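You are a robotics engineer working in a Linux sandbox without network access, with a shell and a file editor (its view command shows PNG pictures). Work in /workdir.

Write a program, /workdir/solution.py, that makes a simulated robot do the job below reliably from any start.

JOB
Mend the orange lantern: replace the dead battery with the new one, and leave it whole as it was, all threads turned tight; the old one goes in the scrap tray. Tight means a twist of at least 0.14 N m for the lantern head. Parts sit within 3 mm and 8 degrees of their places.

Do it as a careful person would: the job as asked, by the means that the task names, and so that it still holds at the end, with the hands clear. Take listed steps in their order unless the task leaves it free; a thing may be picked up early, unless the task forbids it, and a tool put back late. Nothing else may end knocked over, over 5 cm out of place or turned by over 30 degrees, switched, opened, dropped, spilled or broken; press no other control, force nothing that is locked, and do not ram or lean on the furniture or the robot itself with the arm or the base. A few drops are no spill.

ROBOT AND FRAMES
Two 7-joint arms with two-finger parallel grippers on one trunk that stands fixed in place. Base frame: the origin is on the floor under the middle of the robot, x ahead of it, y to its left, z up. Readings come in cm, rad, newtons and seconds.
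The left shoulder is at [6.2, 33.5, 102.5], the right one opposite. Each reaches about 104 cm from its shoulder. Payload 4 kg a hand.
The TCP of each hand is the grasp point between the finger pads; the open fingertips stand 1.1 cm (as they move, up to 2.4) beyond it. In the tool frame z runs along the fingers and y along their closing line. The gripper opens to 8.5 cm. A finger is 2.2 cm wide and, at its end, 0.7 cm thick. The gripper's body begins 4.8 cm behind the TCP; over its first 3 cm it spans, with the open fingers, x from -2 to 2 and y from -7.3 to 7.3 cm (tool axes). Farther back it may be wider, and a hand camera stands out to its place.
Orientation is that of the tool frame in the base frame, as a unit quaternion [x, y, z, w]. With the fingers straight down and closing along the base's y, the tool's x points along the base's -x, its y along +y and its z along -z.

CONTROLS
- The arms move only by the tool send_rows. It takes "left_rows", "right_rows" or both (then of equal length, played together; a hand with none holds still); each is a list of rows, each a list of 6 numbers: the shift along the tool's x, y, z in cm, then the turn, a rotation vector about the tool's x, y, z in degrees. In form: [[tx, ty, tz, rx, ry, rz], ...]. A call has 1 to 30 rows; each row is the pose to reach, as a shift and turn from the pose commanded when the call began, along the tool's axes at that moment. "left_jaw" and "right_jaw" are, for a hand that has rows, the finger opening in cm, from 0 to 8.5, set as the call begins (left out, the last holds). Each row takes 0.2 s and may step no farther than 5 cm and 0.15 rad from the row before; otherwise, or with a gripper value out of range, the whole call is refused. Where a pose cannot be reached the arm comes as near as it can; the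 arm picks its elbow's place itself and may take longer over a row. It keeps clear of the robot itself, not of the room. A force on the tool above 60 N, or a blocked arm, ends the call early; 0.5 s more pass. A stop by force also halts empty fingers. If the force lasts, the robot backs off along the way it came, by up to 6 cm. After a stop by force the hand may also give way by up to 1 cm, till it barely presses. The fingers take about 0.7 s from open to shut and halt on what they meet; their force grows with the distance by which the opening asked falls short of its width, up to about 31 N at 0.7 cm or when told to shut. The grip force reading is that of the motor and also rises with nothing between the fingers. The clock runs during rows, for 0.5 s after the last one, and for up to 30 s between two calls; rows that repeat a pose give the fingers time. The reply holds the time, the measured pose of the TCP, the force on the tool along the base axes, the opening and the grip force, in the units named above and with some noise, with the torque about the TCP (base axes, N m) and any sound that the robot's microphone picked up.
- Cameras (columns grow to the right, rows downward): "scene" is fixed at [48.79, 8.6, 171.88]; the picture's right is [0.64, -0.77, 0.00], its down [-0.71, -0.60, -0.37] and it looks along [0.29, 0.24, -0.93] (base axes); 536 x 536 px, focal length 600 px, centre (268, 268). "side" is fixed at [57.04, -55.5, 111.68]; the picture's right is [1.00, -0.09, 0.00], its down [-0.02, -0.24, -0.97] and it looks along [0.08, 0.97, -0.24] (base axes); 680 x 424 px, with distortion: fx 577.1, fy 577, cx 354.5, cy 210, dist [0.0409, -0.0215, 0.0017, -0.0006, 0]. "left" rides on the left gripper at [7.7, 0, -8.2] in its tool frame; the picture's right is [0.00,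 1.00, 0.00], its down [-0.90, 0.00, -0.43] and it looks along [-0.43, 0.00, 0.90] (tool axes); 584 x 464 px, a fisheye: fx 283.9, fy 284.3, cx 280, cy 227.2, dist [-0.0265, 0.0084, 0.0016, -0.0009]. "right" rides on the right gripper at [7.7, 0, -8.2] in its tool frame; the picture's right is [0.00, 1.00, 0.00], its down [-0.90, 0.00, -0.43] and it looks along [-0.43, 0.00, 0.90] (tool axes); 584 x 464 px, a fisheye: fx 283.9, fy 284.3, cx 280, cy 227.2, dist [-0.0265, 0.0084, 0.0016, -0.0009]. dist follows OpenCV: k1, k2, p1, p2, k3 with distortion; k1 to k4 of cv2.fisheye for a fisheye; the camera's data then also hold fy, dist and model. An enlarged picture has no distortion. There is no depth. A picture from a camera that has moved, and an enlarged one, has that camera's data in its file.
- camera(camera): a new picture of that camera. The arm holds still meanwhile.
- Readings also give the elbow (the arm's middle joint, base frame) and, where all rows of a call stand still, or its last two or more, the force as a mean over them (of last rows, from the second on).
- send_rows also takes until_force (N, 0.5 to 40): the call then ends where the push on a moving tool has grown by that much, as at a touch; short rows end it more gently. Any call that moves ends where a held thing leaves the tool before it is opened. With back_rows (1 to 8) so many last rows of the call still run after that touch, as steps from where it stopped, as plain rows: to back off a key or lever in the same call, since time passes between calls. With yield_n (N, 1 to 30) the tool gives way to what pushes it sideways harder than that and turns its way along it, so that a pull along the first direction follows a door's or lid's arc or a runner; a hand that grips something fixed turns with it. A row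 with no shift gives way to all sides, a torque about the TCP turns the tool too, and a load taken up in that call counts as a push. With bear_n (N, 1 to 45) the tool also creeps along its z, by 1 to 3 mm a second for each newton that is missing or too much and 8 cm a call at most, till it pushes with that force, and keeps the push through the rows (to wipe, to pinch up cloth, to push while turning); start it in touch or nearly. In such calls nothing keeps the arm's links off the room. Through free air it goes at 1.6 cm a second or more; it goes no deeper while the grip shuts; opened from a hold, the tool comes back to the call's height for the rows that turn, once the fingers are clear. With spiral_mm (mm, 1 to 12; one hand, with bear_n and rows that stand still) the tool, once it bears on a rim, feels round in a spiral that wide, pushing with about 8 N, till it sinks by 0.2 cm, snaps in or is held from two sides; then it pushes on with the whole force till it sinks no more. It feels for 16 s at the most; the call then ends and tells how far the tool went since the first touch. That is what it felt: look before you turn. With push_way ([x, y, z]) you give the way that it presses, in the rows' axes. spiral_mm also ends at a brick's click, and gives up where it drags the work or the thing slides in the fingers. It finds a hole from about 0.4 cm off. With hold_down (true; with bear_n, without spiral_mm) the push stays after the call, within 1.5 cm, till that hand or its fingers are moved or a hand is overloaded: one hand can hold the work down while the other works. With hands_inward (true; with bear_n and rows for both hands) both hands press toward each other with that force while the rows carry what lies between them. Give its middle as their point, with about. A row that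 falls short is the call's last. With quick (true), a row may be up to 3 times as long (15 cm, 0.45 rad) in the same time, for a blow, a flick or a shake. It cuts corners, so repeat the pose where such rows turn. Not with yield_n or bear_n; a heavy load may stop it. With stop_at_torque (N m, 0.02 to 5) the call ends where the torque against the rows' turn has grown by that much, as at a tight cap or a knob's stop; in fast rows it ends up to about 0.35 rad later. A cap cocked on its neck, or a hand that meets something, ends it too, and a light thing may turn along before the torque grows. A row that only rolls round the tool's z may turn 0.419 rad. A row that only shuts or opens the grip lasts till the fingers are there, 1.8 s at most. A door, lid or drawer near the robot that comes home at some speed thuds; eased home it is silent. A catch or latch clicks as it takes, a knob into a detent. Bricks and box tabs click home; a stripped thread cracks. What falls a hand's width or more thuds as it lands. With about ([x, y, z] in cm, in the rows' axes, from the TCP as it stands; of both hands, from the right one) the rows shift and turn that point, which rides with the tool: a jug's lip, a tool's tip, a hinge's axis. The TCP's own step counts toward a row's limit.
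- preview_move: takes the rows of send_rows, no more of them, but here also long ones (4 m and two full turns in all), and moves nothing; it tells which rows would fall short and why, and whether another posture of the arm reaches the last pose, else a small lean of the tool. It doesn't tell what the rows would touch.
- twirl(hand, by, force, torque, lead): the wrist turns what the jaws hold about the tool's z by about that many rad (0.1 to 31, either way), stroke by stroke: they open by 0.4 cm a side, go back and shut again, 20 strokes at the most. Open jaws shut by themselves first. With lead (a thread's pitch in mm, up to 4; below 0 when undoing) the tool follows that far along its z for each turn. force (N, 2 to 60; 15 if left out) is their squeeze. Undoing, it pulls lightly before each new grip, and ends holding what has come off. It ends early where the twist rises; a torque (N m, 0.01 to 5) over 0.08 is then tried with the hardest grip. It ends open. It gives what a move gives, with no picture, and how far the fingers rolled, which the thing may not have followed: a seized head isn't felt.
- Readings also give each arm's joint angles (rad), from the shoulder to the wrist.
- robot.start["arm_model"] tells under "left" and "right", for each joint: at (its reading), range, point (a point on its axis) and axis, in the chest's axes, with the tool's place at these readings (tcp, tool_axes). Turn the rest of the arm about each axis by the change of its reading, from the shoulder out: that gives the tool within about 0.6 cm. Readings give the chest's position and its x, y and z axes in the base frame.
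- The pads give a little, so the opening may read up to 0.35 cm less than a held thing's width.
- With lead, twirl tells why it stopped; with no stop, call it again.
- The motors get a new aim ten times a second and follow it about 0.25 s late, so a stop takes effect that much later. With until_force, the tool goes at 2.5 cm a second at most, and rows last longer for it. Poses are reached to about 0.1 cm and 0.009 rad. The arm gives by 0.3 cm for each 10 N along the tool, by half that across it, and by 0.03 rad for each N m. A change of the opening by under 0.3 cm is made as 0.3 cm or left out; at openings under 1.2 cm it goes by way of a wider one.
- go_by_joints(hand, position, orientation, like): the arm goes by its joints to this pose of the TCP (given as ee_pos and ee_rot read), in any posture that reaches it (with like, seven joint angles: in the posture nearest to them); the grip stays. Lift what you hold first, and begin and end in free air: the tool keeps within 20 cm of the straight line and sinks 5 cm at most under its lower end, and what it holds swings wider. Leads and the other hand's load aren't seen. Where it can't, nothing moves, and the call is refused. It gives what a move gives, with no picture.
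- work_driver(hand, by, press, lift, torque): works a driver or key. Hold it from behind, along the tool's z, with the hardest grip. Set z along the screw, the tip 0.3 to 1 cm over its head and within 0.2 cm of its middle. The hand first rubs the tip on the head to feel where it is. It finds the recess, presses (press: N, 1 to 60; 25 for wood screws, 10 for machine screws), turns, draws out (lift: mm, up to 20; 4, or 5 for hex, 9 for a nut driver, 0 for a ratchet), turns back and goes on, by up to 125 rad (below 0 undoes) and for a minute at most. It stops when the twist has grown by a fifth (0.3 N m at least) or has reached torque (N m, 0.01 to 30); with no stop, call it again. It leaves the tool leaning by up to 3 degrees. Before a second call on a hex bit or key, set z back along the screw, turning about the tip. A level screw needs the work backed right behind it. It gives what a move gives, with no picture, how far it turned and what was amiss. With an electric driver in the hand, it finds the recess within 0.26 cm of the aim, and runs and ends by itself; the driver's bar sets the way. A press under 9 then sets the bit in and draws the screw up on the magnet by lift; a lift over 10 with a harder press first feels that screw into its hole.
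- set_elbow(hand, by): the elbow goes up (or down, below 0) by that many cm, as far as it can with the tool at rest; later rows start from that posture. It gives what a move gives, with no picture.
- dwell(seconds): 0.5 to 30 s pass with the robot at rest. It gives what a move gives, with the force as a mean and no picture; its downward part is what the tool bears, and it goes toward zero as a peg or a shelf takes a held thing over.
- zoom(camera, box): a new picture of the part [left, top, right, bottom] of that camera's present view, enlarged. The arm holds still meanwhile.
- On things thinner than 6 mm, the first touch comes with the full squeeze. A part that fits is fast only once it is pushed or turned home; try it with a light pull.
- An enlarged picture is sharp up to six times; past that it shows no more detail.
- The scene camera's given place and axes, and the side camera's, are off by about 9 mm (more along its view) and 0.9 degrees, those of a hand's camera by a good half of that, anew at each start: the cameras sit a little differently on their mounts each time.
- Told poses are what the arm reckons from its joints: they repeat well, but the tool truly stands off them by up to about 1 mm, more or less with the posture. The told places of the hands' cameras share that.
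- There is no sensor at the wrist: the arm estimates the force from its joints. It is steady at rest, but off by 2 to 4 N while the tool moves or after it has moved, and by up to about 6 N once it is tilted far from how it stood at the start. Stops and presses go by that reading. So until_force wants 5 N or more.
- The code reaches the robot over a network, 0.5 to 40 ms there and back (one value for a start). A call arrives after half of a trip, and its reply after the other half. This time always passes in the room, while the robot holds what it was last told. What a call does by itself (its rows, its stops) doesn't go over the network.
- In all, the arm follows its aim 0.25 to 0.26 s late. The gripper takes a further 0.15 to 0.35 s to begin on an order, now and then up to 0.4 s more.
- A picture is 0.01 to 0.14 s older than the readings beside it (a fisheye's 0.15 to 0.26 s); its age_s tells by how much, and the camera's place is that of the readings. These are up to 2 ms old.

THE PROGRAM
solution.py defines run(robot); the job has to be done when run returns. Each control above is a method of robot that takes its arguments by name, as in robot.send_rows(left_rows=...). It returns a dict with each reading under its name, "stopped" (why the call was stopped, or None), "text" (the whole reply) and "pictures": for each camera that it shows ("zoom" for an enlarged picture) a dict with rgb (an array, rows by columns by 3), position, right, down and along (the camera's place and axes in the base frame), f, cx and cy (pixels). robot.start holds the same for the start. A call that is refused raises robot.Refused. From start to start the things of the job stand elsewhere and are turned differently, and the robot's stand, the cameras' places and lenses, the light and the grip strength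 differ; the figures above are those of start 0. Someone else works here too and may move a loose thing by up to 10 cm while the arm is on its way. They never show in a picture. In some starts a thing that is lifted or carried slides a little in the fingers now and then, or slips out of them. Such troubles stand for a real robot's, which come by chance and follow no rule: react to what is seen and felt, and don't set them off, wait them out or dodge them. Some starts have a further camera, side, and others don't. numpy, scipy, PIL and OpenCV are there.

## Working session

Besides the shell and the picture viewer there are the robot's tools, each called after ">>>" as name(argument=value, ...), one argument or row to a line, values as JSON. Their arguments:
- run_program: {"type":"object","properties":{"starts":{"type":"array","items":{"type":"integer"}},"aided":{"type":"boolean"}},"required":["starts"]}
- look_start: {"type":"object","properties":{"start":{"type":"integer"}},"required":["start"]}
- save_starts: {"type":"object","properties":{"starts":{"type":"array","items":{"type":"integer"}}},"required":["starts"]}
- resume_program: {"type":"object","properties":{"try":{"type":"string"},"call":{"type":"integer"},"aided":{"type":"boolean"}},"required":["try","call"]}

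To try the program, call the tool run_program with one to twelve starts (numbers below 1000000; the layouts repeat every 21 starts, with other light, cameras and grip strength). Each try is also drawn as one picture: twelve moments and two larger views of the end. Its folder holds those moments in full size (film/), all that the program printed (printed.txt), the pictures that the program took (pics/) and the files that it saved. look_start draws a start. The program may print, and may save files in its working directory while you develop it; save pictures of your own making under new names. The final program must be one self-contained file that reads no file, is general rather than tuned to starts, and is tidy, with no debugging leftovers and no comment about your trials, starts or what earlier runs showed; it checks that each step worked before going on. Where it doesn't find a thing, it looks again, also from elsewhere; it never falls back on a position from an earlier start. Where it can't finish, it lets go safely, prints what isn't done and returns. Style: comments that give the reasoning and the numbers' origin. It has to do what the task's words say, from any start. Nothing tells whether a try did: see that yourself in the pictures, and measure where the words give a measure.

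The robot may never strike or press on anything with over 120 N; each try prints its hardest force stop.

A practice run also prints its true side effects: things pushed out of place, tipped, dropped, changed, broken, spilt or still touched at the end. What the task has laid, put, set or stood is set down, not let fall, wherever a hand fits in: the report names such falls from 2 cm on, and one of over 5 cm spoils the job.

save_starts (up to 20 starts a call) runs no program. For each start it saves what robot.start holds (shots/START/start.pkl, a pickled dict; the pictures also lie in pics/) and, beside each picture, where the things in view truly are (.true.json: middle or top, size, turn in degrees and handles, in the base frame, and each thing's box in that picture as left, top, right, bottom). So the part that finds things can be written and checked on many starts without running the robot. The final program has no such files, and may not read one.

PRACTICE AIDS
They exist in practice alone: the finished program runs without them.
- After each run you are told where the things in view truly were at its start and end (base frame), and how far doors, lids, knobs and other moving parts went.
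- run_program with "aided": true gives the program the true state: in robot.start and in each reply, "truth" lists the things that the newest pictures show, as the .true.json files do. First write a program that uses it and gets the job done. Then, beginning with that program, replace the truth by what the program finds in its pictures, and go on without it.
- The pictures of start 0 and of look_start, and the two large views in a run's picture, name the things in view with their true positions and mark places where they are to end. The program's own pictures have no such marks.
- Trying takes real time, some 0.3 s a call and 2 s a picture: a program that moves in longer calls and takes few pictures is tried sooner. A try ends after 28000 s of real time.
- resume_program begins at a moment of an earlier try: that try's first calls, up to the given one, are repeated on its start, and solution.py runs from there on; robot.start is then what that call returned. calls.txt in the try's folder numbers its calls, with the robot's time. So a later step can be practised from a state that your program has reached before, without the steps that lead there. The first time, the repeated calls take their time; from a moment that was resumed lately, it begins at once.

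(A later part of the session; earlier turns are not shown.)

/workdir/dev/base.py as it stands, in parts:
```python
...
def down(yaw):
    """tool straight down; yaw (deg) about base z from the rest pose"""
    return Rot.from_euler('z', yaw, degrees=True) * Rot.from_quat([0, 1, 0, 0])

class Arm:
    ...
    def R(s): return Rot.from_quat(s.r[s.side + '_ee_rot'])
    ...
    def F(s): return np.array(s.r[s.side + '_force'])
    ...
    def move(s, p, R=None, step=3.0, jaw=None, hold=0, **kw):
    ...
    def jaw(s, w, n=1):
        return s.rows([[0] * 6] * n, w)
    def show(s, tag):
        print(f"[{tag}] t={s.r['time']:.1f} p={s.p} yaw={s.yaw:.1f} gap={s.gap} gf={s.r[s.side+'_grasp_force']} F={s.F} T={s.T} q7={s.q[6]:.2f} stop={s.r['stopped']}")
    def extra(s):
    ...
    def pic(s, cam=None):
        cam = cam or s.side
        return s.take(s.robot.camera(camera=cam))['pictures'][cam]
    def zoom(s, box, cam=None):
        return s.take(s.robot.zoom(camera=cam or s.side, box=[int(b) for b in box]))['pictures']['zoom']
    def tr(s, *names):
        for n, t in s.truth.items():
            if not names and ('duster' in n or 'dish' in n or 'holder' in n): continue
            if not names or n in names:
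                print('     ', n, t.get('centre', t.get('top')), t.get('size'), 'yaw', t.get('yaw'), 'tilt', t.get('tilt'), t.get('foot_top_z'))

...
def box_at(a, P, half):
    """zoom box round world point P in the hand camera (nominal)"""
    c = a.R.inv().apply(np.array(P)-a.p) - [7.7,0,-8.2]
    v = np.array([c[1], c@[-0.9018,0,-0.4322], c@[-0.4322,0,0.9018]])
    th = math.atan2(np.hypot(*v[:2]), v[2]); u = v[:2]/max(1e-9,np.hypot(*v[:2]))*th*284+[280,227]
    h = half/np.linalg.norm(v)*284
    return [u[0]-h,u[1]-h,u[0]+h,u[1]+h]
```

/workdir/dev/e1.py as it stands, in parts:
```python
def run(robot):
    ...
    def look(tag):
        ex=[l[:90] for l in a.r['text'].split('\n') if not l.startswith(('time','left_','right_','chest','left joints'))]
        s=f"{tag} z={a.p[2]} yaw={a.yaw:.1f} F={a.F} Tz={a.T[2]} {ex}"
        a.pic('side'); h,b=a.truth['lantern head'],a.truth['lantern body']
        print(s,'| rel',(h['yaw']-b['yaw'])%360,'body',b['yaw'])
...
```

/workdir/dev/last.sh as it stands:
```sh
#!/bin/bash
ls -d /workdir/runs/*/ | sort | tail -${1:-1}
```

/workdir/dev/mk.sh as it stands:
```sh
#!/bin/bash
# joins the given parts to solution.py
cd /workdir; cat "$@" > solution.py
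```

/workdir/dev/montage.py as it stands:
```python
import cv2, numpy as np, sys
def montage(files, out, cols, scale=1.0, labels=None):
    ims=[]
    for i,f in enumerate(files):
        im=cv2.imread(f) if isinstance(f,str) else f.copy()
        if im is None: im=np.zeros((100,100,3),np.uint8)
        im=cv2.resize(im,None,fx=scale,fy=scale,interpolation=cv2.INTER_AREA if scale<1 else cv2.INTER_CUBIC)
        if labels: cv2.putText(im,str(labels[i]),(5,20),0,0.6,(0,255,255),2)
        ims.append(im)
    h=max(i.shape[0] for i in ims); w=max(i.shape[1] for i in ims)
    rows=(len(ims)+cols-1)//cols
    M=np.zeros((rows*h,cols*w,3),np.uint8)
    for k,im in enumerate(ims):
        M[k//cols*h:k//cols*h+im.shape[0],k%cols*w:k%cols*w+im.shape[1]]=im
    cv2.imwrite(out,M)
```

```bash
cd /workdir; cat runs/007_start0/pics/$(ls runs/007_start0/pics | grep zoom.json | tail -1); echo; python3 -c "
import json,pickle,glob,numpy as np
from scipy.spatial.transform import Rotation as Rot
np.set_printoptions(precision=2,suppress=True,linewidth=200)
for i in range(20):
    d=pickle.load(open(f'shots/{i}/start.pkl','rb'))
    T={}
    for f in glob.glob(f'shots/{i}/pics/*.true.json'):
        for t in json.load(open(f))['things']: T[t['name']]=np.array(t.get('centre',t.get('top',[0,0,0])))
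    side='left' if T['lantern body'][1]>0 else 'right'
    S=np.array([6,33 if side=='left' else -33])
    p=d['pictures'][side]; R=Rot.from_quat(d[side+'_ee_rot']).inv(); s=d['pictures']['scene']
    print(i,side,R.apply(p['position']-d[side+'_ee_pos']),R.apply(p['along']),p['rgb'].shape[:2],p['f'],p.get('model'),'| scene',s['rgb'].shape[:2],s['f'],s.get('model'),'| r',np.array([np.linalg.norm(T[n][:2]-S) for n in ('lantern body','new battery','scrap tray inside')]),'q7',d[side+'_joint angles'][6],R.apply([1,0,0])[0].round(2))
"; python3 -c "
import sys; sys.path.insert(0,'dev')
from montage import montage
montage([f'shots/{i}/pics/000_scene.png' for i in range(12,20)],'dev/m1.png',4,0.7,list(range(12,20)))"
```

```text
{"position": [67.6, 41.45, 93.12], "right": [0.0215, -0.9998, 0.0024], "down": [-0.9021, -0.0184, 0.4311], "along": [-0.4309, -0.0114, -0.9023], "f": 1367.6, "cx": 289.3, "cy": 259.6, "age_s": 0.207}
0 left [ 7.69  0.08 -8.24] [-0.43 -0.    0.9 ] (464, 584) 283.9 fisheye | scene (536, 536) 599.6 None | r [62.81 54.52 76.15] q7 -2.525 -1.0
1 left [ 7.63  0.04 -8.19] [-0.43 -0.    0.9 ] (464, 584) 283.9 fisheye | scene (536, 536) 697.8 None | r [59.07 46.93 76.15] q7 -2.421 -1.0
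2 left [ 7.68 -0.03 -8.17] [-0.43  0.    0.9 ] (464, 584) 283.9 fisheye | scene (536, 536) 524.7 None | r [59.1  69.86 75.53] q7 -2.334 -1.0
3 left [ 7.7   0.03 -8.18] [-0.43  0.    0.9 ] (464, 584) 283.9 fisheye | scene (536, 536) 695.0 None | r [62.8  66.06 81.09] q7 -2.389 -1.0
4 right [ 7.7   0.03 -8.1 ] [-0.43 -0.    0.9 ] (464, 584) 283.9 fisheye | scene (536, 536) 521.2 None | r [61.73 71.2  64.06] q7 -2.461 -1.0
5 left [ 7.76 -0.02 -8.2 ] [-0.43 -0.    0.9 ] (464, 584) 283.9 fisheye | scene (536, 536) 736.3 None | r [56.16 64.7  76.15] q7 -2.429 -1.0
6 left [ 7.62  0.   -8.17] [-0.43  0.    0.9 ] (464, 584) 283.9 fisheye | scene (536, 536) 736.3 None | r [66.25 79.58 80.5 ] q7 -2.63 -1.0
7 left [ 7.74  0.02 -8.2 ] [-0.43  0.    0.9 ] (464, 584) 283.9 fisheye | scene (536, 536) 736.3 None | r [56.01 46.45 76.15] q7 -2.379 -1.0
8 left [ 7.71  0.03 -8.19] [-0.43  0.    0.9 ] (464, 584) 283.9 fisheye | scene (536, 536) 623.3 None | r [58.62 56.99 75.53] q7 -2.386 -1.0
9 right [ 7.67  0.02 -8.05] [-0.43 -0.    0.9 ] (464, 584) 283.9 fisheye | scene (536, 536) 593.6 None | r [63.85 70.14 64.05] q7 -2.409 -1.0
10 left [ 7.72 -0.02 -8.18] [-0.43 -0.    0.9 ] (464, 584) 283.9 fisheye | scene (536, 536) 675.3 None | r [57.81 48.9  76.15] q7 -2.358 -1.0
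11 left [ 7.73  0.03 -8.2 ] [-0.43 -0.    0.9 ] (464, 584) 283.9 fisheye | scene (536, 536) 736.3 None | r [68.85 56.3  81.09] q7 -2.698 -1.0
12 right [ 7.72  0.01 -8.07] [-0.43 -0.    0.9 ] (464, 584) 283.9 fisheye | scene (536, 536) 540.2 None | r [70.46 63.31 73.34] q7 -2.496 -1.0
13 left [ 7.71 -0.02 -8.2 ] [-0.43 -0.    0.9 ] (464, 584) 283.9 fisheye | scene (536, 536) 465.9 None | r [55.41 53.48 76.15] q7 -2.374 -1.0
14 left [ 7.72 -0.01 -8.21] [-0.43  0.    0.9 ] (464, 584) 283.9 fisheye | scene (536, 536) 625.1 None | r [58.81 53.04 76.15] q7 -2.532 -1.0
15 left [ 7.65 -0.03 -8.23] [-0.43  0.    0.9 ] (464, 584) 283.9 fisheye | scene (536, 536) 722.7 None | r [69.38 64.2  85.49] q7 -2.452 -1.0
16 left [ 7.64 -0.02 -8.2 ] [-0.43  0.    0.9 ] (464, 584) 283.9 fisheye | scene (536, 536) 736.3 None | r [56.42 65.21 76.15] q7 -2.532 -1.0
17 left [ 7.71 -0.04 -8.21] [-0.43 -0.    0.9 ] (464, 584) 283.9 fisheye | scene (536, 536) 736.3 None | r [62.79 55.25 76.15] q7 -2.487 -1.0
18 left [ 7.65  0.02 -8.19] [-0.43  0.    0.9 ] (464, 584) 283.9 fisheye | scene (536, 536) 622.6 None | r [53.91 65.96 76.15] q7 -2.601 -1.0
19 left [ 7.66 -0.03 -8.21] [-0.43 -0.    0.9 ] (464, 584) 283.9 fisheye | scene (536, 536) 557.4 None | r [62.44 53.7  65.21] q7 -2.52 -1.0
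```

View /workdir/dev/m1.png

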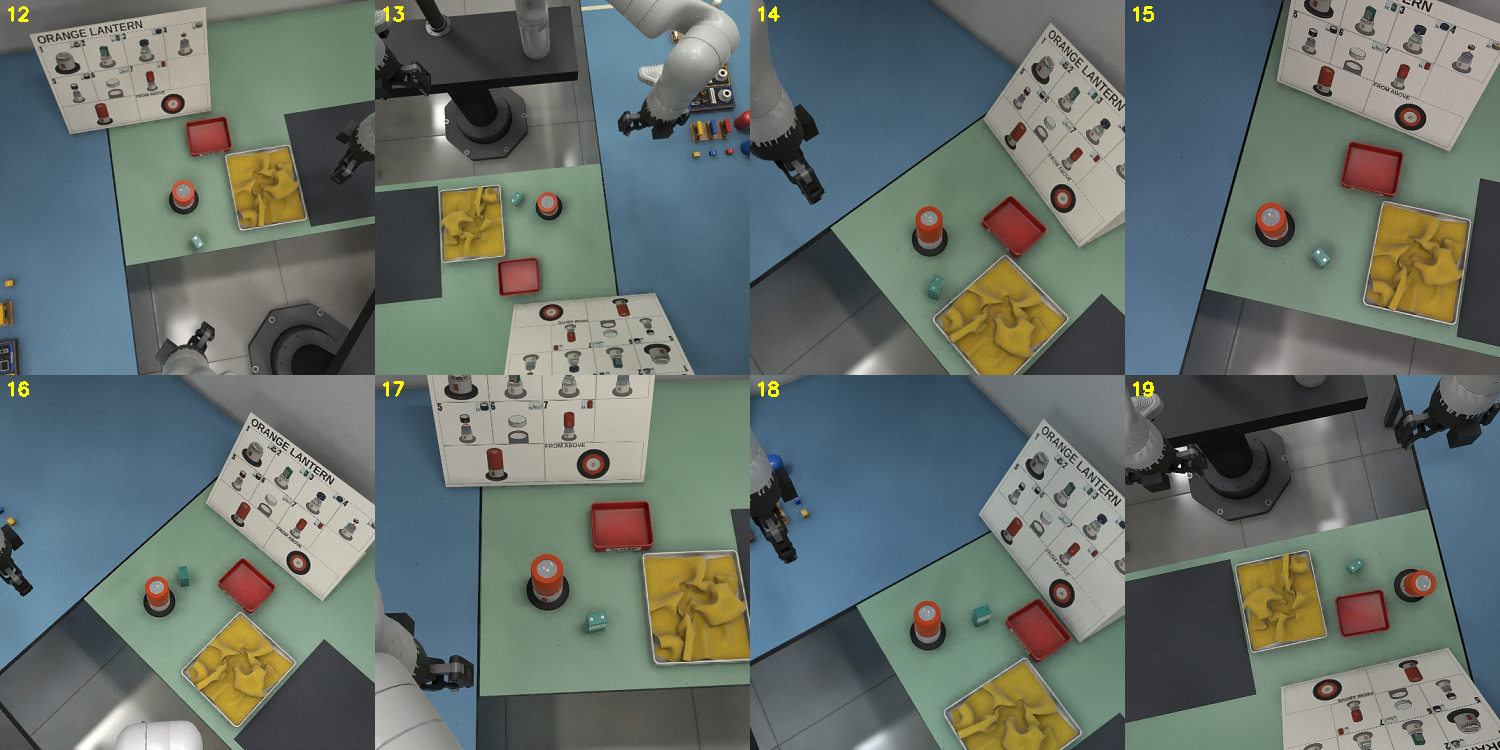

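```bash
cd /workdir; cat > dev/e2.py <<'E'
from scipy import ndimage
TZ=74.0
def project(pic, P):
    v=(np.asarray(P,float)-pic['position'])@np.array([pic['right'],pic['down'],pic['along']]).T
    if pic.get('model')=='fisheye':
        r=np.hypot(v[...,0],v[...,1]); th=np.arctan2(r,v[...,2]); k=pic['dist']
        s=th*(1+k[0]*th**2+k[1]*th**4+k[2]*th**6+k[3]*th**8)/np.maximum(r,1e-9)
    else: s=1/np.maximum(v[...,2],1e-3)
    return v[...,:2]*s[...,None]*[pic['f'],pic.get('fy',pic['f'])]+[pic['cx'],pic['cy']]
def green(rgb):
    h=cv2.cvtColor(cv2.GaussianBlur(rgb,(0,0),1.2),cv2.COLOR_RGB2HSV).astype(int)
    return (h[...,0]>38)&(h[...,0]<82)&(h[...,1]>25)&(h[...,1]<130)&(h[...,2]>60)
class J(Arm):
    def __init__(s,robot,side):
        super().__init__(robot,side); s.S=np.array([6,33 if side=='left' else -33,102.5]); s.data=[]; s.psi=s.yaw; s.tilt=0; s.last={}
    def take(s,r):
        super().take(r)
        if r['stopped'] and 'as much as was asked' not in r['stopped']: print('  STOP',r['time'],r['stopped'][:200])
        ex=[l[:120] for l in r['text'].split('\n') if not l.startswith(('time','left_','right_','chest','left joints','right joints','stopped'))]
        if ex and ex!=['']: print('  EXTRA',r['time'],ex)
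        return r
    def mid(s): return s.psi+math.degrees(s.q[6])
    def near(s,yaw,per=360): m=s.mid(); return yaw+per*round((m-yaw)/per)
    def go(s,p,yaw=None,tilt=None,step=3,jaw=None,hold=0,**kw):
        yaw=s.psi if yaw is None else yaw; tilt=s.tilt if tilt is None else tilt
        ori=lambda y,t: down(y)*Rot.from_euler('y',t,degrees=True)
        p0,y0,t0=s.p,s.psi,s.tilt; p=np.array(p,float)
        n=max(1,math.ceil(np.linalg.norm(p-p0)/step),math.ceil((abs(yaw-y0)+abs(tilt-t0))/7.5))
        fr=[k/n for k in range(1,n+1)]+[1]*hold
        while fr:
            Ri,q=s.R.inv(),s.p
            rows=[np.r_[Ri.apply(p0+(p-p0)*f-q),(Ri*ori(y0+(yaw-y0)*f,t0+(tilt-t0)*f)).as_rotvec(degrees=True)] for f in fr[:20]]
            r=s.rows(rows,jaw,**kw); fr=fr[20:]
            if r['stopped']: break
        s.psi,s.tilt=yaw,tilt
        return r
    def fine(s,p,yaw=None,tag=''):
        es=[]
        for k in range(4):
            s.go(p,yaw,hold=2,step=1); e=s.p-p; es.append((round(float(np.linalg.norm(e[:2])),3)))
            if es[-1]<0.015: break
        if tag: print('  fine',tag,es)
    def keep(s,tag,p):
        s.data.append((tag,p,{k:v for k,v in s.r.items() if k not in('pictures','truth','text')},dict(s.truth))); pickle.dump(s.data,open('data.pkl','wb'))
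        for n in ('lantern body','lantern head','new battery','dead battery','contact cap','scrap tray inside'):
            t=s.truth.get(n)
            if not t: continue
            c=np.array(t.get('centre',t.get('top')))
            if t.get('tilt',0) and t['tilt']>1: print('  TILT',tag,n,t['tilt'],c)
        return p
    def look(s,tag,P,half): return s.keep(tag,s.zoom(np.clip(box_at(s,P,half),0,[584,464,584,464])))
    def T(s,n): t=s.truth[n]; return np.array(t.get('centre',t.get('top')),float)
    def inside(s,p):
        d=np.array(p[:2])-s.S[:2]; rm=math.sqrt(72**2-(p[2]+31-102.5)**2); r=np.linalg.norm(d)
        return np.r_[s.S[:2]+d*min(1,rm/r),p[2]]
    def spot(s,near,avoid):
        pics=[s.keep('wide',s.pic()),s.keep('scene',s.pic('scene'))]
        X,Y=np.meshgrid(np.arange(30,110,.5),np.arange(-80,80,.5),indexing='ij'); P=np.dstack([X,Y,X*0+TZ]); free=X<0
        for p in pics:
            u=project(p,P).astype(np.float32); free|=cv2.remap(green(p['rgb']).astype(np.uint8),u[...,0],u[...,1],cv2.INTER_NEAREST)>0
        D=ndimage.distance_transform_edt(free)*.5; r=np.hypot(X-s.S[0],Y-s.S[1])
        sc=np.minimum(D,7)
        for a in avoid: sc=np.minimum(sc,np.hypot(X-a[0],Y-a[1])-5)
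        sc=sc-0.03*np.hypot(X-near[0],Y-near[1])-100*((r>67)|(r<42))
        i=np.unravel_index(np.argmax(sc),sc.shape); print('  spot',X[i],Y[i],sc[i].round(1)); return np.array([X[i],Y[i]])
    def bestyaw(s,xy,obs):
        ys=s.mid()+np.arange(-120,121,10)
        def cl(y):
            R=down(y); pts=R.apply([[0,7,0],[0,-7,0],[0,4,0],[0,-4,0],[7.7,0,0]])[:,:2]+xy[:2]
            return min(7,min(np.linalg.norm(pts-o[:2],axis=1).min() for o in obs))-abs(y-s.psi)*0.002
        return max(ys,key=cl)
    def rel(s,tag,n):
        t=s.truth[n]; print(f"  {tag} t={s.r['time']:.0f} in hand",s.R.inv().apply(s.T(n)-s.p).round(2),'tilt',t['tilt'],'gap',s.gap,'gf',s.r[s.side+'_grasp_force'])
    def put(s,tag,xy,z,name,above):
        s.fine(np.r_[xy,z+above],tag=tag); s.look(tag+'_over',np.r_[xy,80.5],5); s.rel(tag,name)
        s.go(np.r_[xy,z-0.5],step=0.25,until_force=6)
        if s.p[2]>z+0.2:
            print('  blocked',tag,s.p[2]-z); s.rows([[0]*6]*3,bear_n=9,spiral_mm=3)
            if s.p[2]>z+0.2: s.go(np.r_[s.p[:2],z-0.5],step=0.25,until_force=6)
        s.look(tag+'_in',np.r_[xy,80.5],5); print('  put',tag,'dz',round(s.p[2]-z,2)); s.rel(tag,name)
def run(robot):
    T0={t['name']:t for t in robot.start['truth']}
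    a=J(robot,'left' if T0['lantern body']['centre'][1]>0 else 'right')
    def moved(tag):
        for n in ('lantern body','new battery','scrap tray inside'):
            c0=np.array(a.last.get(n,T0[n].get('centre',T0[n].get('top'))))
            if np.linalg.norm(a.T(n)[:2]-c0[:2])>1: print('  MOVED',tag,n,c0,a.T(n),a.truth[n]['yaw'])
            a.last[n]=a.T(n)
    L=a.T('lantern head'); az=math.degrees(math.atan2(*(L[:2]-a.S[:2])[::-1]))
    a.go(a.inside([L[0],L[1],98]),a.near(az+180),hold=2); a.keep('wide',a.pic()); moved('survey'); L=a.T('lantern head')
    m=a.mid(); print('mid',m,'az',az)
    for dy,z in ((0,98),(120,92),(0,90),(-120,92)):
        a.go(a.inside([L[0],L[1],z]),m+dy,hold=2); a.look('cal',[L[0],L[1],81],7.5); moved('cal'); L=a.T('lantern head')
    a.go(a.inside([L[0],L[1],89]),m-150); a.fine(np.r_[L[:2],83.6],tag='head'); a.jaw(0); a.look('head_grip',[L[0],L[1],81],7); moved('grip')
    y0=m-150
    for k in range(4):
        a.rows([[0]*6]*5,bear_n=16 if k==0 else 10)
        a.rows([[0,0,0,0,0,-9.5*(i+1)] for i in range(30)],bear_n=16 if k==0 else 10); a.psi+=285; z=a.p[2]
        a.rows([[0,0,-0.5,0,0,0]])
        if k<3:
            a.jaw(7.5); a.rows([[0,0,0,0,0,19*(i+1)] for i in range(15)]); a.psi-=285; a.go(np.r_[a.p[:2],83.6+0.16*(k+1)],y0); a.jaw(0)
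    a.go(a.p+[0,0,0.8],step=.3,hold=2); a.look('head_up',[L[0],L[1],81],7); a.rel('head_up','lantern head'); print('  body',a.T('lantern body'),a.truth['lantern body']['yaw']-T0['lantern body']['yaw'])
    a.go(a.p+[0,0,6],step=.5); zh=a.p[2]-a.truth['lantern head']['foot_top_z'][0]
    L=a.T('lantern body'); H=a.spot(L,[L,a.T('new battery')]); moved('spot'); a.rel('lifted','lantern head')
    zh=a.p[2]-a.truth['lantern head']['foot_top_z'][0]
    a.go(np.r_[H,a.p[2]],a.bestyaw(H,[L,a.T('new battery')]),step=2); a.go(np.r_[H,TZ+zh+1],hold=2); a.look('head_held',np.r_[H,78],6); a.rel('carried','lantern head')
    a.go(np.r_[H,TZ+zh-.6],step=.2,until_force=6); a.jaw(7.5); a.go(np.r_[H,90]); yh=a.psi
    a.go(a.inside(np.r_[L[:2],90]),a.near(a.truth['lantern body']['yaw'],180),hold=2); a.look('stack',np.r_[L[:2],81],7); L=a.T('contact cap'); ys=a.psi
    a.fine(np.r_[L[:2],82.4]); a.jaw(0); a.look('stack_grip',np.r_[L[:2],81],6); a.go(a.p+[0,0,3],step=.4)
    K=a.spot(L,[L,H,a.T('new battery')]); moved('spot2'); a.rel('lifted','contact cap')
    a.go(np.r_[K,a.p[2]],a.bestyaw(K,[L,H,a.T('new battery')]),step=1.5); a.go(np.r_[K,77.6],step=1.5,hold=2); a.look('stack_held',np.r_[K,77],5); a.rel('carried','contact cap')
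    a.go(np.r_[K,76],step=.2,until_force=6); a.jaw(6.5); a.go(np.r_[K,88]); yk=a.psi
    a.go(a.inside(np.r_[L[:2],88]),ys,jaw=4,hold=2); a.look('dead',np.r_[L[:2],79],6)
    D=a.T('dead battery'); Y=a.T('scrap tray inside'); d=Y[:2]-a.S[:2]; r=np.linalg.norm(d); Y=a.S[:2]+d*(r-1)/r
    th=next(t for t in range(0,45) if np.hypot(r-1-31*math.sin(math.radians(t)),86+31*math.cos(math.radians(t))-102.5)<72)
    yd=a.near(a.truth['dead battery']['yaw'],180); sg=1 if math.cos(math.radians(yd-az))<0 else -1
    c,s_=math.cos(math.radians(th)),math.sin(math.radians(th)); zt=80.05+1.1*s_+2.35*c
    off=(down(yd)*Rot.from_euler('y',sg*th,degrees=True)).apply([0,0,-1.8]); off[2]=0
    a.go(np.r_[D[:2],87]+off,yd,sg*th); a.fine(np.r_[D[:2],zt]+off); a.jaw(0); a.look('dead_grip',np.r_[L[:2],80],4); a.rel('dead grip th%d'%th,'dead battery'); a.go(a.p+[0,0,7],step=.5)
    a.keep('wide',a.pic()); moved('tray'); a.rel('lifted','dead battery')
    azt=math.degrees(math.atan2(d[1],d[0])); yt=a.near(azt+(180 if sg>0 else 0))
    P=a.S[:2]+d*min(1,(r-12)/r); a.go(np.r_[P,a.p[2]],yt,step=2); a.go(np.r_[Y,zt+3],step=2,hold=2); a.keep('tray',a.pic()); moved('tray2'); a.rel('carried','dead battery')
    a.go(np.r_[Y,zt-1.4],step=.3,until_force=6); a.jaw(4); a.go(np.r_[Y,85.5]); a.go(np.r_[P,90]); a.go(a.inside(np.r_[L[:2],88]),ys,0,hold=2); a.look('pocket',np.r_[L[:2],79],6)
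    B=a.T('new battery'); yb=a.near(a.truth['new battery']['yaw'],180)
    a.go(a.inside(np.r_[B[:2],88]),yb,hold=2); a.keep('wide',a.pic()); moved('bat'); B=a.T('new battery'); a.look('new',B,5)
    if np.linalg.norm(B[:2]-a.S[:2])>71.3: print('too far'); return
    yb=a.near(a.truth['new battery']['yaw'],180); a.go(a.inside(np.r_[B[:2],86]),yb); a.fine(np.r_[B[:2],81.3]); a.jaw(0); a.look('new_grip',B,5); moved('bat2'); a.rel('grip','new battery')
    a.go(a.inside(np.r_[B[:2],89.5])); L=a.T('lantern body'); a.go(np.r_[L[:2],89.5],a.near(a.truth['lantern body']['yaw'],180),step=2)
    a.put('new',L[:2],82.5,'new battery',4.9); a.jaw(4); a.go(a.p+[0,0,6])
    a.go(np.r_[K,88],yk,jaw=6.5,hold=2); a.look('stack_table',np.r_[K,77],5); K=a.T('contact cap'); a.fine(np.r_[K[:2],76.6]); a.jaw(0); a.go(np.r_[K[:2],85.5],step=1.5)
    L=a.T('new battery'); a.go(np.r_[L[:2],85.5],ys,step=1.5); a.put('stack',L[:2],82.4,'contact cap',1.9); a.jaw(6.5); a.go(a.p+[0,0,7])
    a.go(np.r_[H,88],yh,jaw=7.5,hold=2); a.look('head_table',np.r_[H,78],6); H=a.T('lantern head'); a.fine(np.r_[H[:2],78.7]); a.jaw(0); a.go(np.r_[H[:2],91])
    L=a.T('contact cap'); a.go(np.r_[L[:2],91],m+140,step=2); a.put('head',L[:2],84.15,'lantern head',6.5)
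    for k in range(4):
        a.rows([[0]*6]*5,bear_n=10)
        a.rows([[0,0,0,0,0,9*(i+1)] for i in range(30)],bear_n=10); a.psi-=270; z=a.p[2]
        if k<3:
            a.rows([[0,0,-0.4,0,0,0]]); a.jaw(7.5); a.rows([[0,0,0,0,0,-18*(i+1)] for i in range(15)]); a.psi+=270; a.go(np.r_[a.p[:2],z]); a.jaw(0)
    a.rows([[0]*6]*6,bear_n=20)
    for k in range(3):
        a.rows([[0,0,0,0,0,2*(i+1)] for i in range(3)]+[[0,0,0,0,0,6]]*3); Tz=a.r[a.side+'_torque'][2]; a.look('tight',np.r_[L[:2],79],6)
        print('  tight',Tz,a.F[2],a.truth['lantern body']['yaw']-T0['lantern body']['yaw'],a.T('lantern head'))
    a.rows([[0,0,-0.7,0,0,0]]); a.jaw(8.5); a.go(a.inside(a.p+[0,0,8]))
    print('END')
E
dev/mk.sh dev/base.py dev/e2.py
```

```text
(no output)
```

>>> run_program(
  starts=[1],
  aided=true,
)

```text
start 1: the program crashed; ended at 7 s after 3 calls; force stops 0; side effects: none; picture: runs/014_start1/film.png
truly, at the start (base frame, cm): lantern body middle [64.9, 28.5, 76.9], turned -155.0 degrees; new battery middle [52.9, 34.6, 77.1], turned 106.0 degrees; reflector cup middle [64.9, 28.5, 83.3], turned -155.0 degrees; thick lens middle [64.9, 28.5, 85.0], turned -155.0 degrees; lantern head middle [64.9, 28.5, 82.5], turned -155.0 degrees; scrap tray inside top [81.2, 21.0, 74.4], turned -90.0 degrees; duster middle [63.8, 8.0, 75.6], its own corners [[55.3, 17.1, 74.6], [53.4, -1.1, 74.5], [74.4, -1.0, 74.5], [74.6, 17.1, 74.5]], 54% lying open; rag dish middle [64.0, 8.0, 75.1], turned -90.0 degrees; card holder middle [42.0, 86.2, 74.9], turned 0.0 degrees
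truly, at the end (base frame, cm): lantern body middle [64.9, 28.5, 76.9], turned -155.0 degrees; new battery middle [52.9, 34.6, 77.1], turned 106.0 degrees; light puck middle [64.9, 28.5, 82.6], turned -155.0 degrees; reflector cup middle [64.9, 28.5, 83.3], turned -155.0 degrees; thick lens middle [64.9, 28.5, 85.0], turned -155.0 degrees; lantern head middle [64.9, 28.5, 82.5], turned -155.0 degrees; scrap tray inside top [81.2, 21.0, 74.4], turned -90.0 degrees; scrap tray middle [81.2, 21.0, 75.5], turned -90.0 degrees; duster middle [63.8, 8.0, 75.6], its own corners [[55.3, 17.1, 74.6], [53.4, -1.1, 74.5], [74.4, -1.0, 74.5], [74.6, 17.1, 74.5]], 54% lying open; rag dish middle [64.0, 8.0, 75.1], turned -90.0 degrees; lantern leaflet middle [103.5, 25.5, 87.3], turned -86.0 degrees
Traceback (most recent call last):
  File "solution.py", line 165, in run
    a.go(a.inside([L[0],L[1],98]),a.near(az+180),hold=2); a.keep('wide',a.pic()); moved('survey'); L=a.T('lantern head')
                                                                        ~~~~~^^
  File "solution.py", line 57, in pic
    return s.take(s.robot.camera(camera=cam))['pictures'][cam]
           ~~~~~~^^^^^^^^^^^^^^^^^^^^^^^^^^^^
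  File "solution.py", line 95, in take
    if ex and ex!=['']: print('  EXTRA',r['time'],ex)
                                        ~^^^^^^^^
KeyError: 'time'
```

```bash
cd /workdir; python3 - <<'E'
s=open('dev/e2.py').read()
s=s.replace("        super().take(r)\n","        super().take(r)\n        if 'time' not in r: return r\n")
s=s.replace("from scipy import ndimage\n","from scipy import ndimage\nimport builtins\ndef print(*a): builtins.print(*a,file=open('log.txt','a'))\n")
open('dev/e2.py','w').write(s)
E
dev/mk.sh dev/base.py dev/e2.py
```

```text
(no output)
```

>>> run_program(
  starts=[1],
  aided=true,
)

```text
start 1: the program crashed; ended at 317 s after 174 calls; force stops 0; side effects: none; picture: runs/015_start1/film.png
truly, at the start (base frame, cm): lantern body middle [64.9, 28.5, 76.9], turned -155.0 degrees; new battery middle [52.9, 34.6, 77.1], turned 106.0 degrees; reflector cup middle [64.9, 28.5, 83.3], turned -155.0 degrees; thick lens middle [64.9, 28.5, 85.0], turned -155.0 degrees; lantern head middle [64.9, 28.5, 82.5], turned -155.0 degrees; scrap tray inside top [81.2, 21.0, 74.4], turned -90.0 degrees; duster middle [63.8, 8.0, 75.6], its own corners [[55.3, 17.1, 74.6], [53.4, -1.1, 74.5], [74.4, -1.0, 74.5], [74.6, 17.1, 74.5]], 54% lying open; rag dish middle [64.0, 8.0, 75.1], turned -90.0 degrees; card holder middle [42.0, 86.2, 74.9], turned 0.0 degrees
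truly, at the end (base frame, cm): lantern body middle [65.4, 28.6, 76.9], turned -162.0 degrees; new battery middle [65.5, 28.5, 78.3], turned -162.0 degrees; contact cap middle [65.4, 28.5, 80.9], turned -167.0 degrees; light puck middle [65.4, 28.5, 82.6], turned -164.0 degrees; reflector cup middle [65.4, 28.5, 83.3], turned -163.0 degrees; thick lens middle [65.4, 28.5, 85.0], turned -164.0 degrees; lantern head middle [65.4, 28.6, 82.5], turned -102.0 degrees; dead battery middle [80.5, 21.1, 77.5], turned 171.0 degrees; scrap tray inside top [81.2, 21.0, 74.4], turned -90.0 degrees; scrap tray middle [81.2, 21.0, 75.5], turned -90.0 degrees; duster middle [63.8, 8.0, 75.6], its own corners [[55.3, 17.1, 74.6], [53.4, -1.1, 74.5], [74.4, -1.0, 74.5], [74.6, 17.1, 74.5]], 54% lying open; rag dish middle [64.0, 8.0, 75.1], turned -90.0 degrees; lantern leaflet middle [103.5, 25.5, 87.3], turned -86.0 degrees
Traceback (most recent call last):
  File "solution.py", line 221, in run
    a.rows([[0,0,-0.7,0,0,0]]); a.jaw(8.5); a.go(a.inside(a.p+[0,0,8]))
                                            ~~~~^^^^^^^^^^^^^^^^^^^^^^^
  File "solution.py", line 111, in go
    r=s.rows(rows,jaw,**kw); fr=fr[20:]
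  File "solution.py", line 37, in rows
    return s.take(s.robot.send_rows(**a, **kw))
                  ~~~~~~~~~~~~~~~~~^^^^^^^^^^^
Refused: row 1 steps farther than a row can; nothing moved
```

```bash
cd /workdir; cat $(dev/last.sh)log.txt
```

```text
mid -188.093174713628 az -4.368949045277634
  fine head [0.022, 0.032, 0.036, 0.058]
  head_up t=100 in hand [-0.12  0.03  1.12] tilt 1 gap 5.69 gf 25.8
  body [65.  28.5 76.9] 1.0
  spot 65.0 40.5 6.6
  lifted t=102 in hand [-0.06 -0.03  1.16] tilt 1 gap 5.69 gf 25.6
  carried t=106 in hand [-0.06 -0.01  1.09] tilt 1 gap 5.69 gf 25.0
  spot 55.0 24.0 5.5
  lifted t=124 in hand [-0.03 -0.05  1.44] tilt 0 gap 4.8 gf 25.4
  carried t=130 in hand [0.   0.03 1.38] tilt 1 gap 4.8 gf 25.5
  dead grip th9 t=146 in hand [-0.38 -0.03  4.26] tilt 0 gap 2.21 gf 25.7
  lifted t=150 in hand [-0.38  0.    4.27] tilt 0 gap 2.21 gf 26.1
  carried t=154 in hand [-0.44  0.03  4.29] tilt 0 gap 2.21 gf 25.7
  grip t=172 in hand [0.09 0.01 4.23] tilt 0 gap 2.21 gf 25.7
  fine new [0.014]
  new t=178 in hand [ 0.08 -0.09  4.21] tilt 0 gap 2.21 gf 25.6
  blocked new 4.519999999999996
  STOP 186.3 stopped in row 3 (left hand): it sank and bears again, or is held from two sides; the commanded pose is now the measured one
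  EXTRA 186.3 ['the left tool went since the first touch: [0.04, 0.05, -4.5]']
  put new dz 0.04
  new t=186 in hand [ 0.09 -0.05  4.24] tilt 0 gap 2.21 gf 26.2
  fine stack [0.04, 0.051, 0.099, 0.078]
  stack t=212 in hand [-0.02 -0.06  1.46] tilt 0 gap 4.75 gf 25.7
  put stack dz 0.05
  stack t=215 in hand [-0.01 -0.08  1.45] tilt 0 gap 4.75 gf 25.3
  fine head [0.04, 0.073, 0.054, 0.01]
  head t=236 in hand [0.   0.   1.15] tilt 0 gap 5.69 gf 25.8
  put head dz 0.02
  head t=243 in hand [0.06 0.03 1.07] tilt 0 gap 5.69 gf 25.6
  tight 0.33 19.6 -2.0 [65.3 28.7 82.5]
  tight 0.34 17.0 -4.0 [65.4 28.7 82.5]
  tight 0.4 15.6 -6.0 [65.4 28.6 82.5]
```

```bash
cd /workdir; cat > dev/e1.py <<'E'

def run(robot):
    a = Arm(robot, 'left')
    P=np.array([64,30,95.])
    a.move(P, down(-90)); a.move(P, down(-170))
    def st(tag): print(tag, ((a.p-P)*10).round(1), ((a.R*down(-170).inv()).as_rotvec(degrees=True)).round(2), a.q)
    st('arr')
    for k in range(2): a.rows([[0]*6]); st('zero')
    a.take(robot.dwell(seconds=1)); st('dwell')
    for d in [0.02]*5+[-0.02]*5+[0.1,0.1,-0.1,-0.1]:
        a.rows([[d,0,0,0,0,0]]*2); st('x%+.2f'%d)
    for d in [0.02]*4+[-0.02]*4:
        a.rows([[0,d,0,0,0,0]]*2); st('y%+.2f'%d)
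    for d in [0.2]*4+[1,1]:
        a.rows([[0,0,d,0,0,0]]*2); st('z%+.2f'%d)
E
dev/mk.sh dev/base.py dev/e1.py
```

```text
(no output)
```

>>> run_program(
  starts=[1],
  aided=true,
)

```text
start 1: the program ran to its end; ended at 35 s after 33 calls; force stops 0; side effects: none; picture: runs/016_start1/film.png
truly, at the start (base frame, cm): lantern body middle [64.9, 28.5, 76.9], turned -155.0 degrees; new battery middle [52.9, 34.6, 77.1], turned 106.0 degrees; reflector cup middle [64.9, 28.5, 83.3], turned -155.0 degrees; thick lens middle [64.9, 28.5, 85.0], turned -155.0 degrees; lantern head middle [64.9, 28.5, 82.5], turned -155.0 degrees; scrap tray inside top [81.2, 21.0, 74.4], turned -90.0 degrees; duster middle [63.8, 8.0, 75.6], its own corners [[55.3, 17.1, 74.6], [53.4, -1.1, 74.5], [74.4, -1.0, 74.5], [74.6, 17.1, 74.5]], 54% lying open; rag dish middle [64.0, 8.0, 75.1], turned -90.0 degrees; card holder middle [42.0, 86.2, 74.9], turned 0.0 degrees
truly, at the end (base frame, cm): lantern body middle [64.9, 28.5, 76.9], turned -155.0 degrees; new battery middle [52.9, 34.6, 77.1], turned 106.0 degrees; reflector cup middle [64.9, 28.5, 83.3], turned -155.0 degrees; thick lens middle [64.9, 28.5, 85.0], turned -155.0 degrees; lantern head middle [64.9, 28.5, 82.5], turned -155.0 degrees; scrap tray inside top [81.2, 21.0, 74.4], turned -90.0 degrees; scrap tray middle [81.2, 21.0, 75.5], turned -90.0 degrees; duster middle [63.8, 8.0, 75.6], its own corners [[55.3, 17.1, 74.6], [53.4, -1.1, 74.5], [74.4, -1.0, 74.5], [74.6, 17.1, 74.5]], 54% lying open; rag dish middle [64.0, 8.0, 75.1], turned -90.0 degrees; lantern leaflet middle [103.5, 25.5, 87.3], turned -86.0 degrees
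[-0.026  0.726 -0.152  1.114  0.099  1.307 -0.29 ]
x+0.02 [ 0.1  0.6 -0.1] [-0.22 -0.13  0.1 ] [-0.026  0.726 -0.152  1.114  0.099  1.307 -0.29 ]
x+0.02 [ 0.6  0.7 -0.1] [-0.22 -0.13  0.1 ] [-0.026  0.728 -0.15   1.112  0.099  1.309 -0.288]
x+0.02 [0.6 0.8 0.2] [-0.22 -0.13  0.1 ] [-0.026  0.726 -0.15   1.112  0.099  1.309 -0.288]
x-0.02 [0.6 0.8 0.1] [-0.22 -0.13  0.1 ] [-0.026  0.726 -0.15   1.112  0.099  1.309 -0.288]
x-0.02 [0.6 0.7 0.1] [-0.22 -0.13  0.1 ] [-0.026  0.726 -0.15   1.112  0.099  1.309 -0.288]
x-0.02 [0.6 0.8 0.1] [-0.22 -0.13  0.1 ] [-0.026  0.726 -0.15   1.112  0.099  1.309 -0.288]
x-0.02 [0.6 0.8 0.1] [-0.22 -0.13  0.1 ] [-0.026  0.726 -0.15   1.112  0.099  1.309 -0.288]
x-0.02 [0.6 0.8 0.1] [-0.22 -0.13  0.1 ] [-0.026  0.726 -0.15   1.112  0.099  1.309 -0.288]
x+0.10 [0.6 0.8 0.1] [-0.22 -0.13  0.1 ] [-0.026  0.726 -0.15   1.112  0.099  1.309 -0.288]
x+0.10 [1.9 1.  0.3] [-0.22 -0.13  0.1 ] [-0.026  0.73  -0.15   1.103  0.099  1.312 -0.288]
x-0.10 [1.  0.4 0.8] [-0.22 -0.13  0.1 ] [-0.026  0.728 -0.15   1.108  0.099  1.311 -0.288]
x-0.10 [-0.1  0.6  0.7] [-0.22 -0.13  0.1 ] [-0.026  0.724 -0.15   1.115  0.099  1.307 -0.288]
y+0.02 [-0.1  0.5  0.5] [-0.22 -0.13  0.1 ] [-0.026  0.724 -0.15   1.114  0.099  1.307 -0.288]
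y+0.02 [-0.1  0.5  0.6] [-0.22 -0.13  0.1 ] [-0.026  0.724 -0.15   1.114  0.099  1.307 -0.288]
y+0.02 [ 0.5 -0.5  0.7] [-0.22 -0.13  0.1 ] [-0.024  0.726 -0.15   1.11   0.099  1.309 -0.29 ]
y+0.02 [ 0.5 -0.4  0.8] [-0.22 -0.13  0.1 ] [-0.024  0.726 -0.15   1.112  0.099  1.309 -0.29 ]
y-0.02 [ 0.5 -0.4  0.8] [-0.22 -0.13  0.1 ] [-0.024  0.726 -0.15   1.112  0.099  1.309 -0.29 ]
y-0.02 [ 0.5 -0.4  0.8] [-0.22 -0.13  0.1 ] [-0.024  0.726 -0.15   1.112  0.099  1.309 -0.29 ]
y-0.02 [-0.5  0.4  0.6] [-0.22 -0.13  0.1 ] [-0.026  0.724 -0.15   1.115  0.099  1.307 -0.288]
y-0.02 [-0.5  0.4  0.6] [-0.22 -0.13  0.1 ] [-0.026  0.724 -0.15   1.114  0.099  1.307 -0.288]
z+0.20 [-0.3  0.6 -1.6] [-0.22 -0.13  0.1 ] [-0.026  0.726 -0.15   1.119  0.099  1.302 -0.29 ]
z+0.20 [-0.6  0.5 -3.6] [-0.22 -0.13  0.1 ] [-0.026  0.728 -0.15   1.122  0.099  1.297 -0.29 ]
z+0.20 [-0.5  0.5 -5.7] [-0.22 -0.13  0.1 ] [-0.026  0.728 -0.15   1.127  0.101  1.29  -0.29 ]
z+0.20 [-0.6  0.5 -7.7] [-0.22 -0.13  0.1 ] [-0.026  0.73  -0.15   1.131  0.101  1.285 -0.29 ]
z+1.00 [ -0.4   0.4 -17.5] [-0.22 -0.13  0.1 ] [-0.026  0.738 -0.148  1.148  0.101  1.26  -0.291]
z+1.00 [ -0.1   0.4 -27.5] [-0.22 -0.13  0.1 ] [-0.04   0.749 -0.176  1.164  0.124  1.236 -0.305]
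```

```bash
cd /workdir; cat > dev/e1.py <<'E'

def run(robot):
    a = Arm(robot, 'left')
    P=np.array([64,30,95.])
    a.move(P, down(-90)); a.move(P, down(-170))
    rng=np.random.default_rng(0)
    for name,away,n in (('A',[.3,.3,-.5,0,0,0],1),('B',[.5,.5,-1,0,0,1.5],1),('C',[0,0,-1,0,0,0],1),('D',[.5,.5,-1,0,0,1.5],3)):
        C=a.p*0; out=[]; p0=a.p
        for k in range(8):
            d=np.r_[rng.normal(0,.06,2),0,0,0,0]; C=C+a.R.apply(d[:3])
            a.rows([d+away]*n+[d]*2); out.append((a.p-p0-C)*10)
        out=np.array(out); print(name,'x',out[:,0].round(1),'y',out[:,1].round(1),'z',out[:,2].round(1))
E
dev/mk.sh dev/base.py dev/e1.py
```

```text
(no output)
```

>>> resume_program(
  try="runs/016_start1",
  call=1,
)

```text
start 1: the program ran to its end; ended at 46 s after 34 calls; force stops 0; side effects: none; picture: runs/017_start1/film.png
truly, at the start (base frame, cm): lantern body middle [64.9, 28.5, 76.9], turned -155.0 degrees; new battery middle [52.9, 34.6, 77.1], turned 106.0 degrees; reflector cup middle [64.9, 28.5, 83.3], turned -155.0 degrees; thick lens middle [64.9, 28.5, 85.0], turned -155.0 degrees; lantern head middle [64.9, 28.5, 82.5], turned -155.0 degrees; scrap tray inside top [81.2, 21.0, 74.4], turned -90.0 degrees; duster middle [63.8, 8.0, 75.6], its own corners [[55.3, 17.1, 74.6], [53.4, -1.1, 74.5], [74.4, -1.0, 74.5], [74.6, 17.1, 74.5]], 54% lying open; rag dish middle [64.0, 8.0, 75.1], turned -90.0 degrees; card holder middle [42.0, 86.2, 74.9], turned 0.0 degrees
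truly, at the end (base frame, cm): lantern body middle [64.9, 28.5, 76.9], turned -155.0 degrees; new battery middle [52.9, 34.6, 77.1], turned 106.0 degrees; reflector cup middle [64.9, 28.5, 83.3], turned -155.0 degrees; thick lens middle [64.9, 28.5, 85.0], turned -155.0 degrees; lantern head middle [64.9, 28.5, 82.5], turned -155.0 degrees; scrap tray inside top [81.2, 21.0, 74.4], turned -90.0 degrees; scrap tray middle [81.2, 21.0, 75.5], turned -90.0 degrees; duster middle [63.8, 8.0, 75.6], its own corners [[55.3, 17.1, 74.6], [53.4, -1.1, 74.5], [74.4, -1.0, 74.5], [74.6, 17.1, 74.5]], 54% lying open; rag dish middle [64.0, 8.0, 75.1], turned -90.0 degrees; lantern leaflet middle [103.5, 25.5, 87.3], turned -86.0 degrees
A x [-0.6 -0.3 -0.2 -0.2  0.  -0.3  0.3 -0.1] y [-0.4 -0.4 -0.  -0.5 -0.3 -0.3 -0.3 -0.7] z [0.5 0.2 0.7 0.1 0.5 0.3 0.2 0.7]
B x [-0.1 -0.8  0.  -0.4 -0.7 -0.4 -0.3 -0.1] y [0.3 0.7 0.4 0.7 0.7 0.3 0.2 0.9] z [ 0.1 -0.5 -0.1  0.  -0.2 -0.3 -0.2  0.1]
C x [-0.4  0.4 -0.1 -0.1  0.1 -0.1 -0.2 -0.1] y [-0.6 -0.4  0.1 -0.4 -0.6 -0.4 -0.7 -0.4] z [-0.1 -0.8 -0.6 -0.8 -0.1 -0.9 -1.2 -0.4]
D x [-0.1 -0.5 -0.4 -0.2 -0.1 -0.4  0.2  0.1] y [ 0.2  0.5 -0.2  0.3  0.1 -0.2  0.1 -0. ] z [ 0.1 -0.3  0.3  0.4 -0.2 -0.1 -0.   0.3]
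```

```bash
cd /workdir; python3 - <<'E'
s=open('dev/e2.py').read()
a=s.index("        es=[]\n"); b=s.index("        if tag: print('  fine'")
s=s[:a]+'''        es=[]; s.go(p,yaw,hold=1,step=1)
        for k in range(5 if tag else 0):
            e=p-s.p; es.append((round(float(np.linalg.norm(e[:2])),3)))
            if es[-1]<0.03: break
            d=np.r_[s.R.inv().apply(e*.6),0,0,0]; s.rows([d+[0,0,-.6,0,0,0],d,d])
'''+s[b:]
s=s.replace("    a.rows([[0,0,-0.7,0,0,0]]); a.jaw(8.5)","    a.psi-=18; a.rows([[0,0,-0.7,0,0,0]]); a.jaw(8.5)").replace("np.r_[L[:2],83.6],tag='head')","np.r_[L[:2],83.6])")
open('dev/e2.py','w').write(s)
E
dev/mk.sh dev/base.py dev/e2.py
```

```text
(no output)
```

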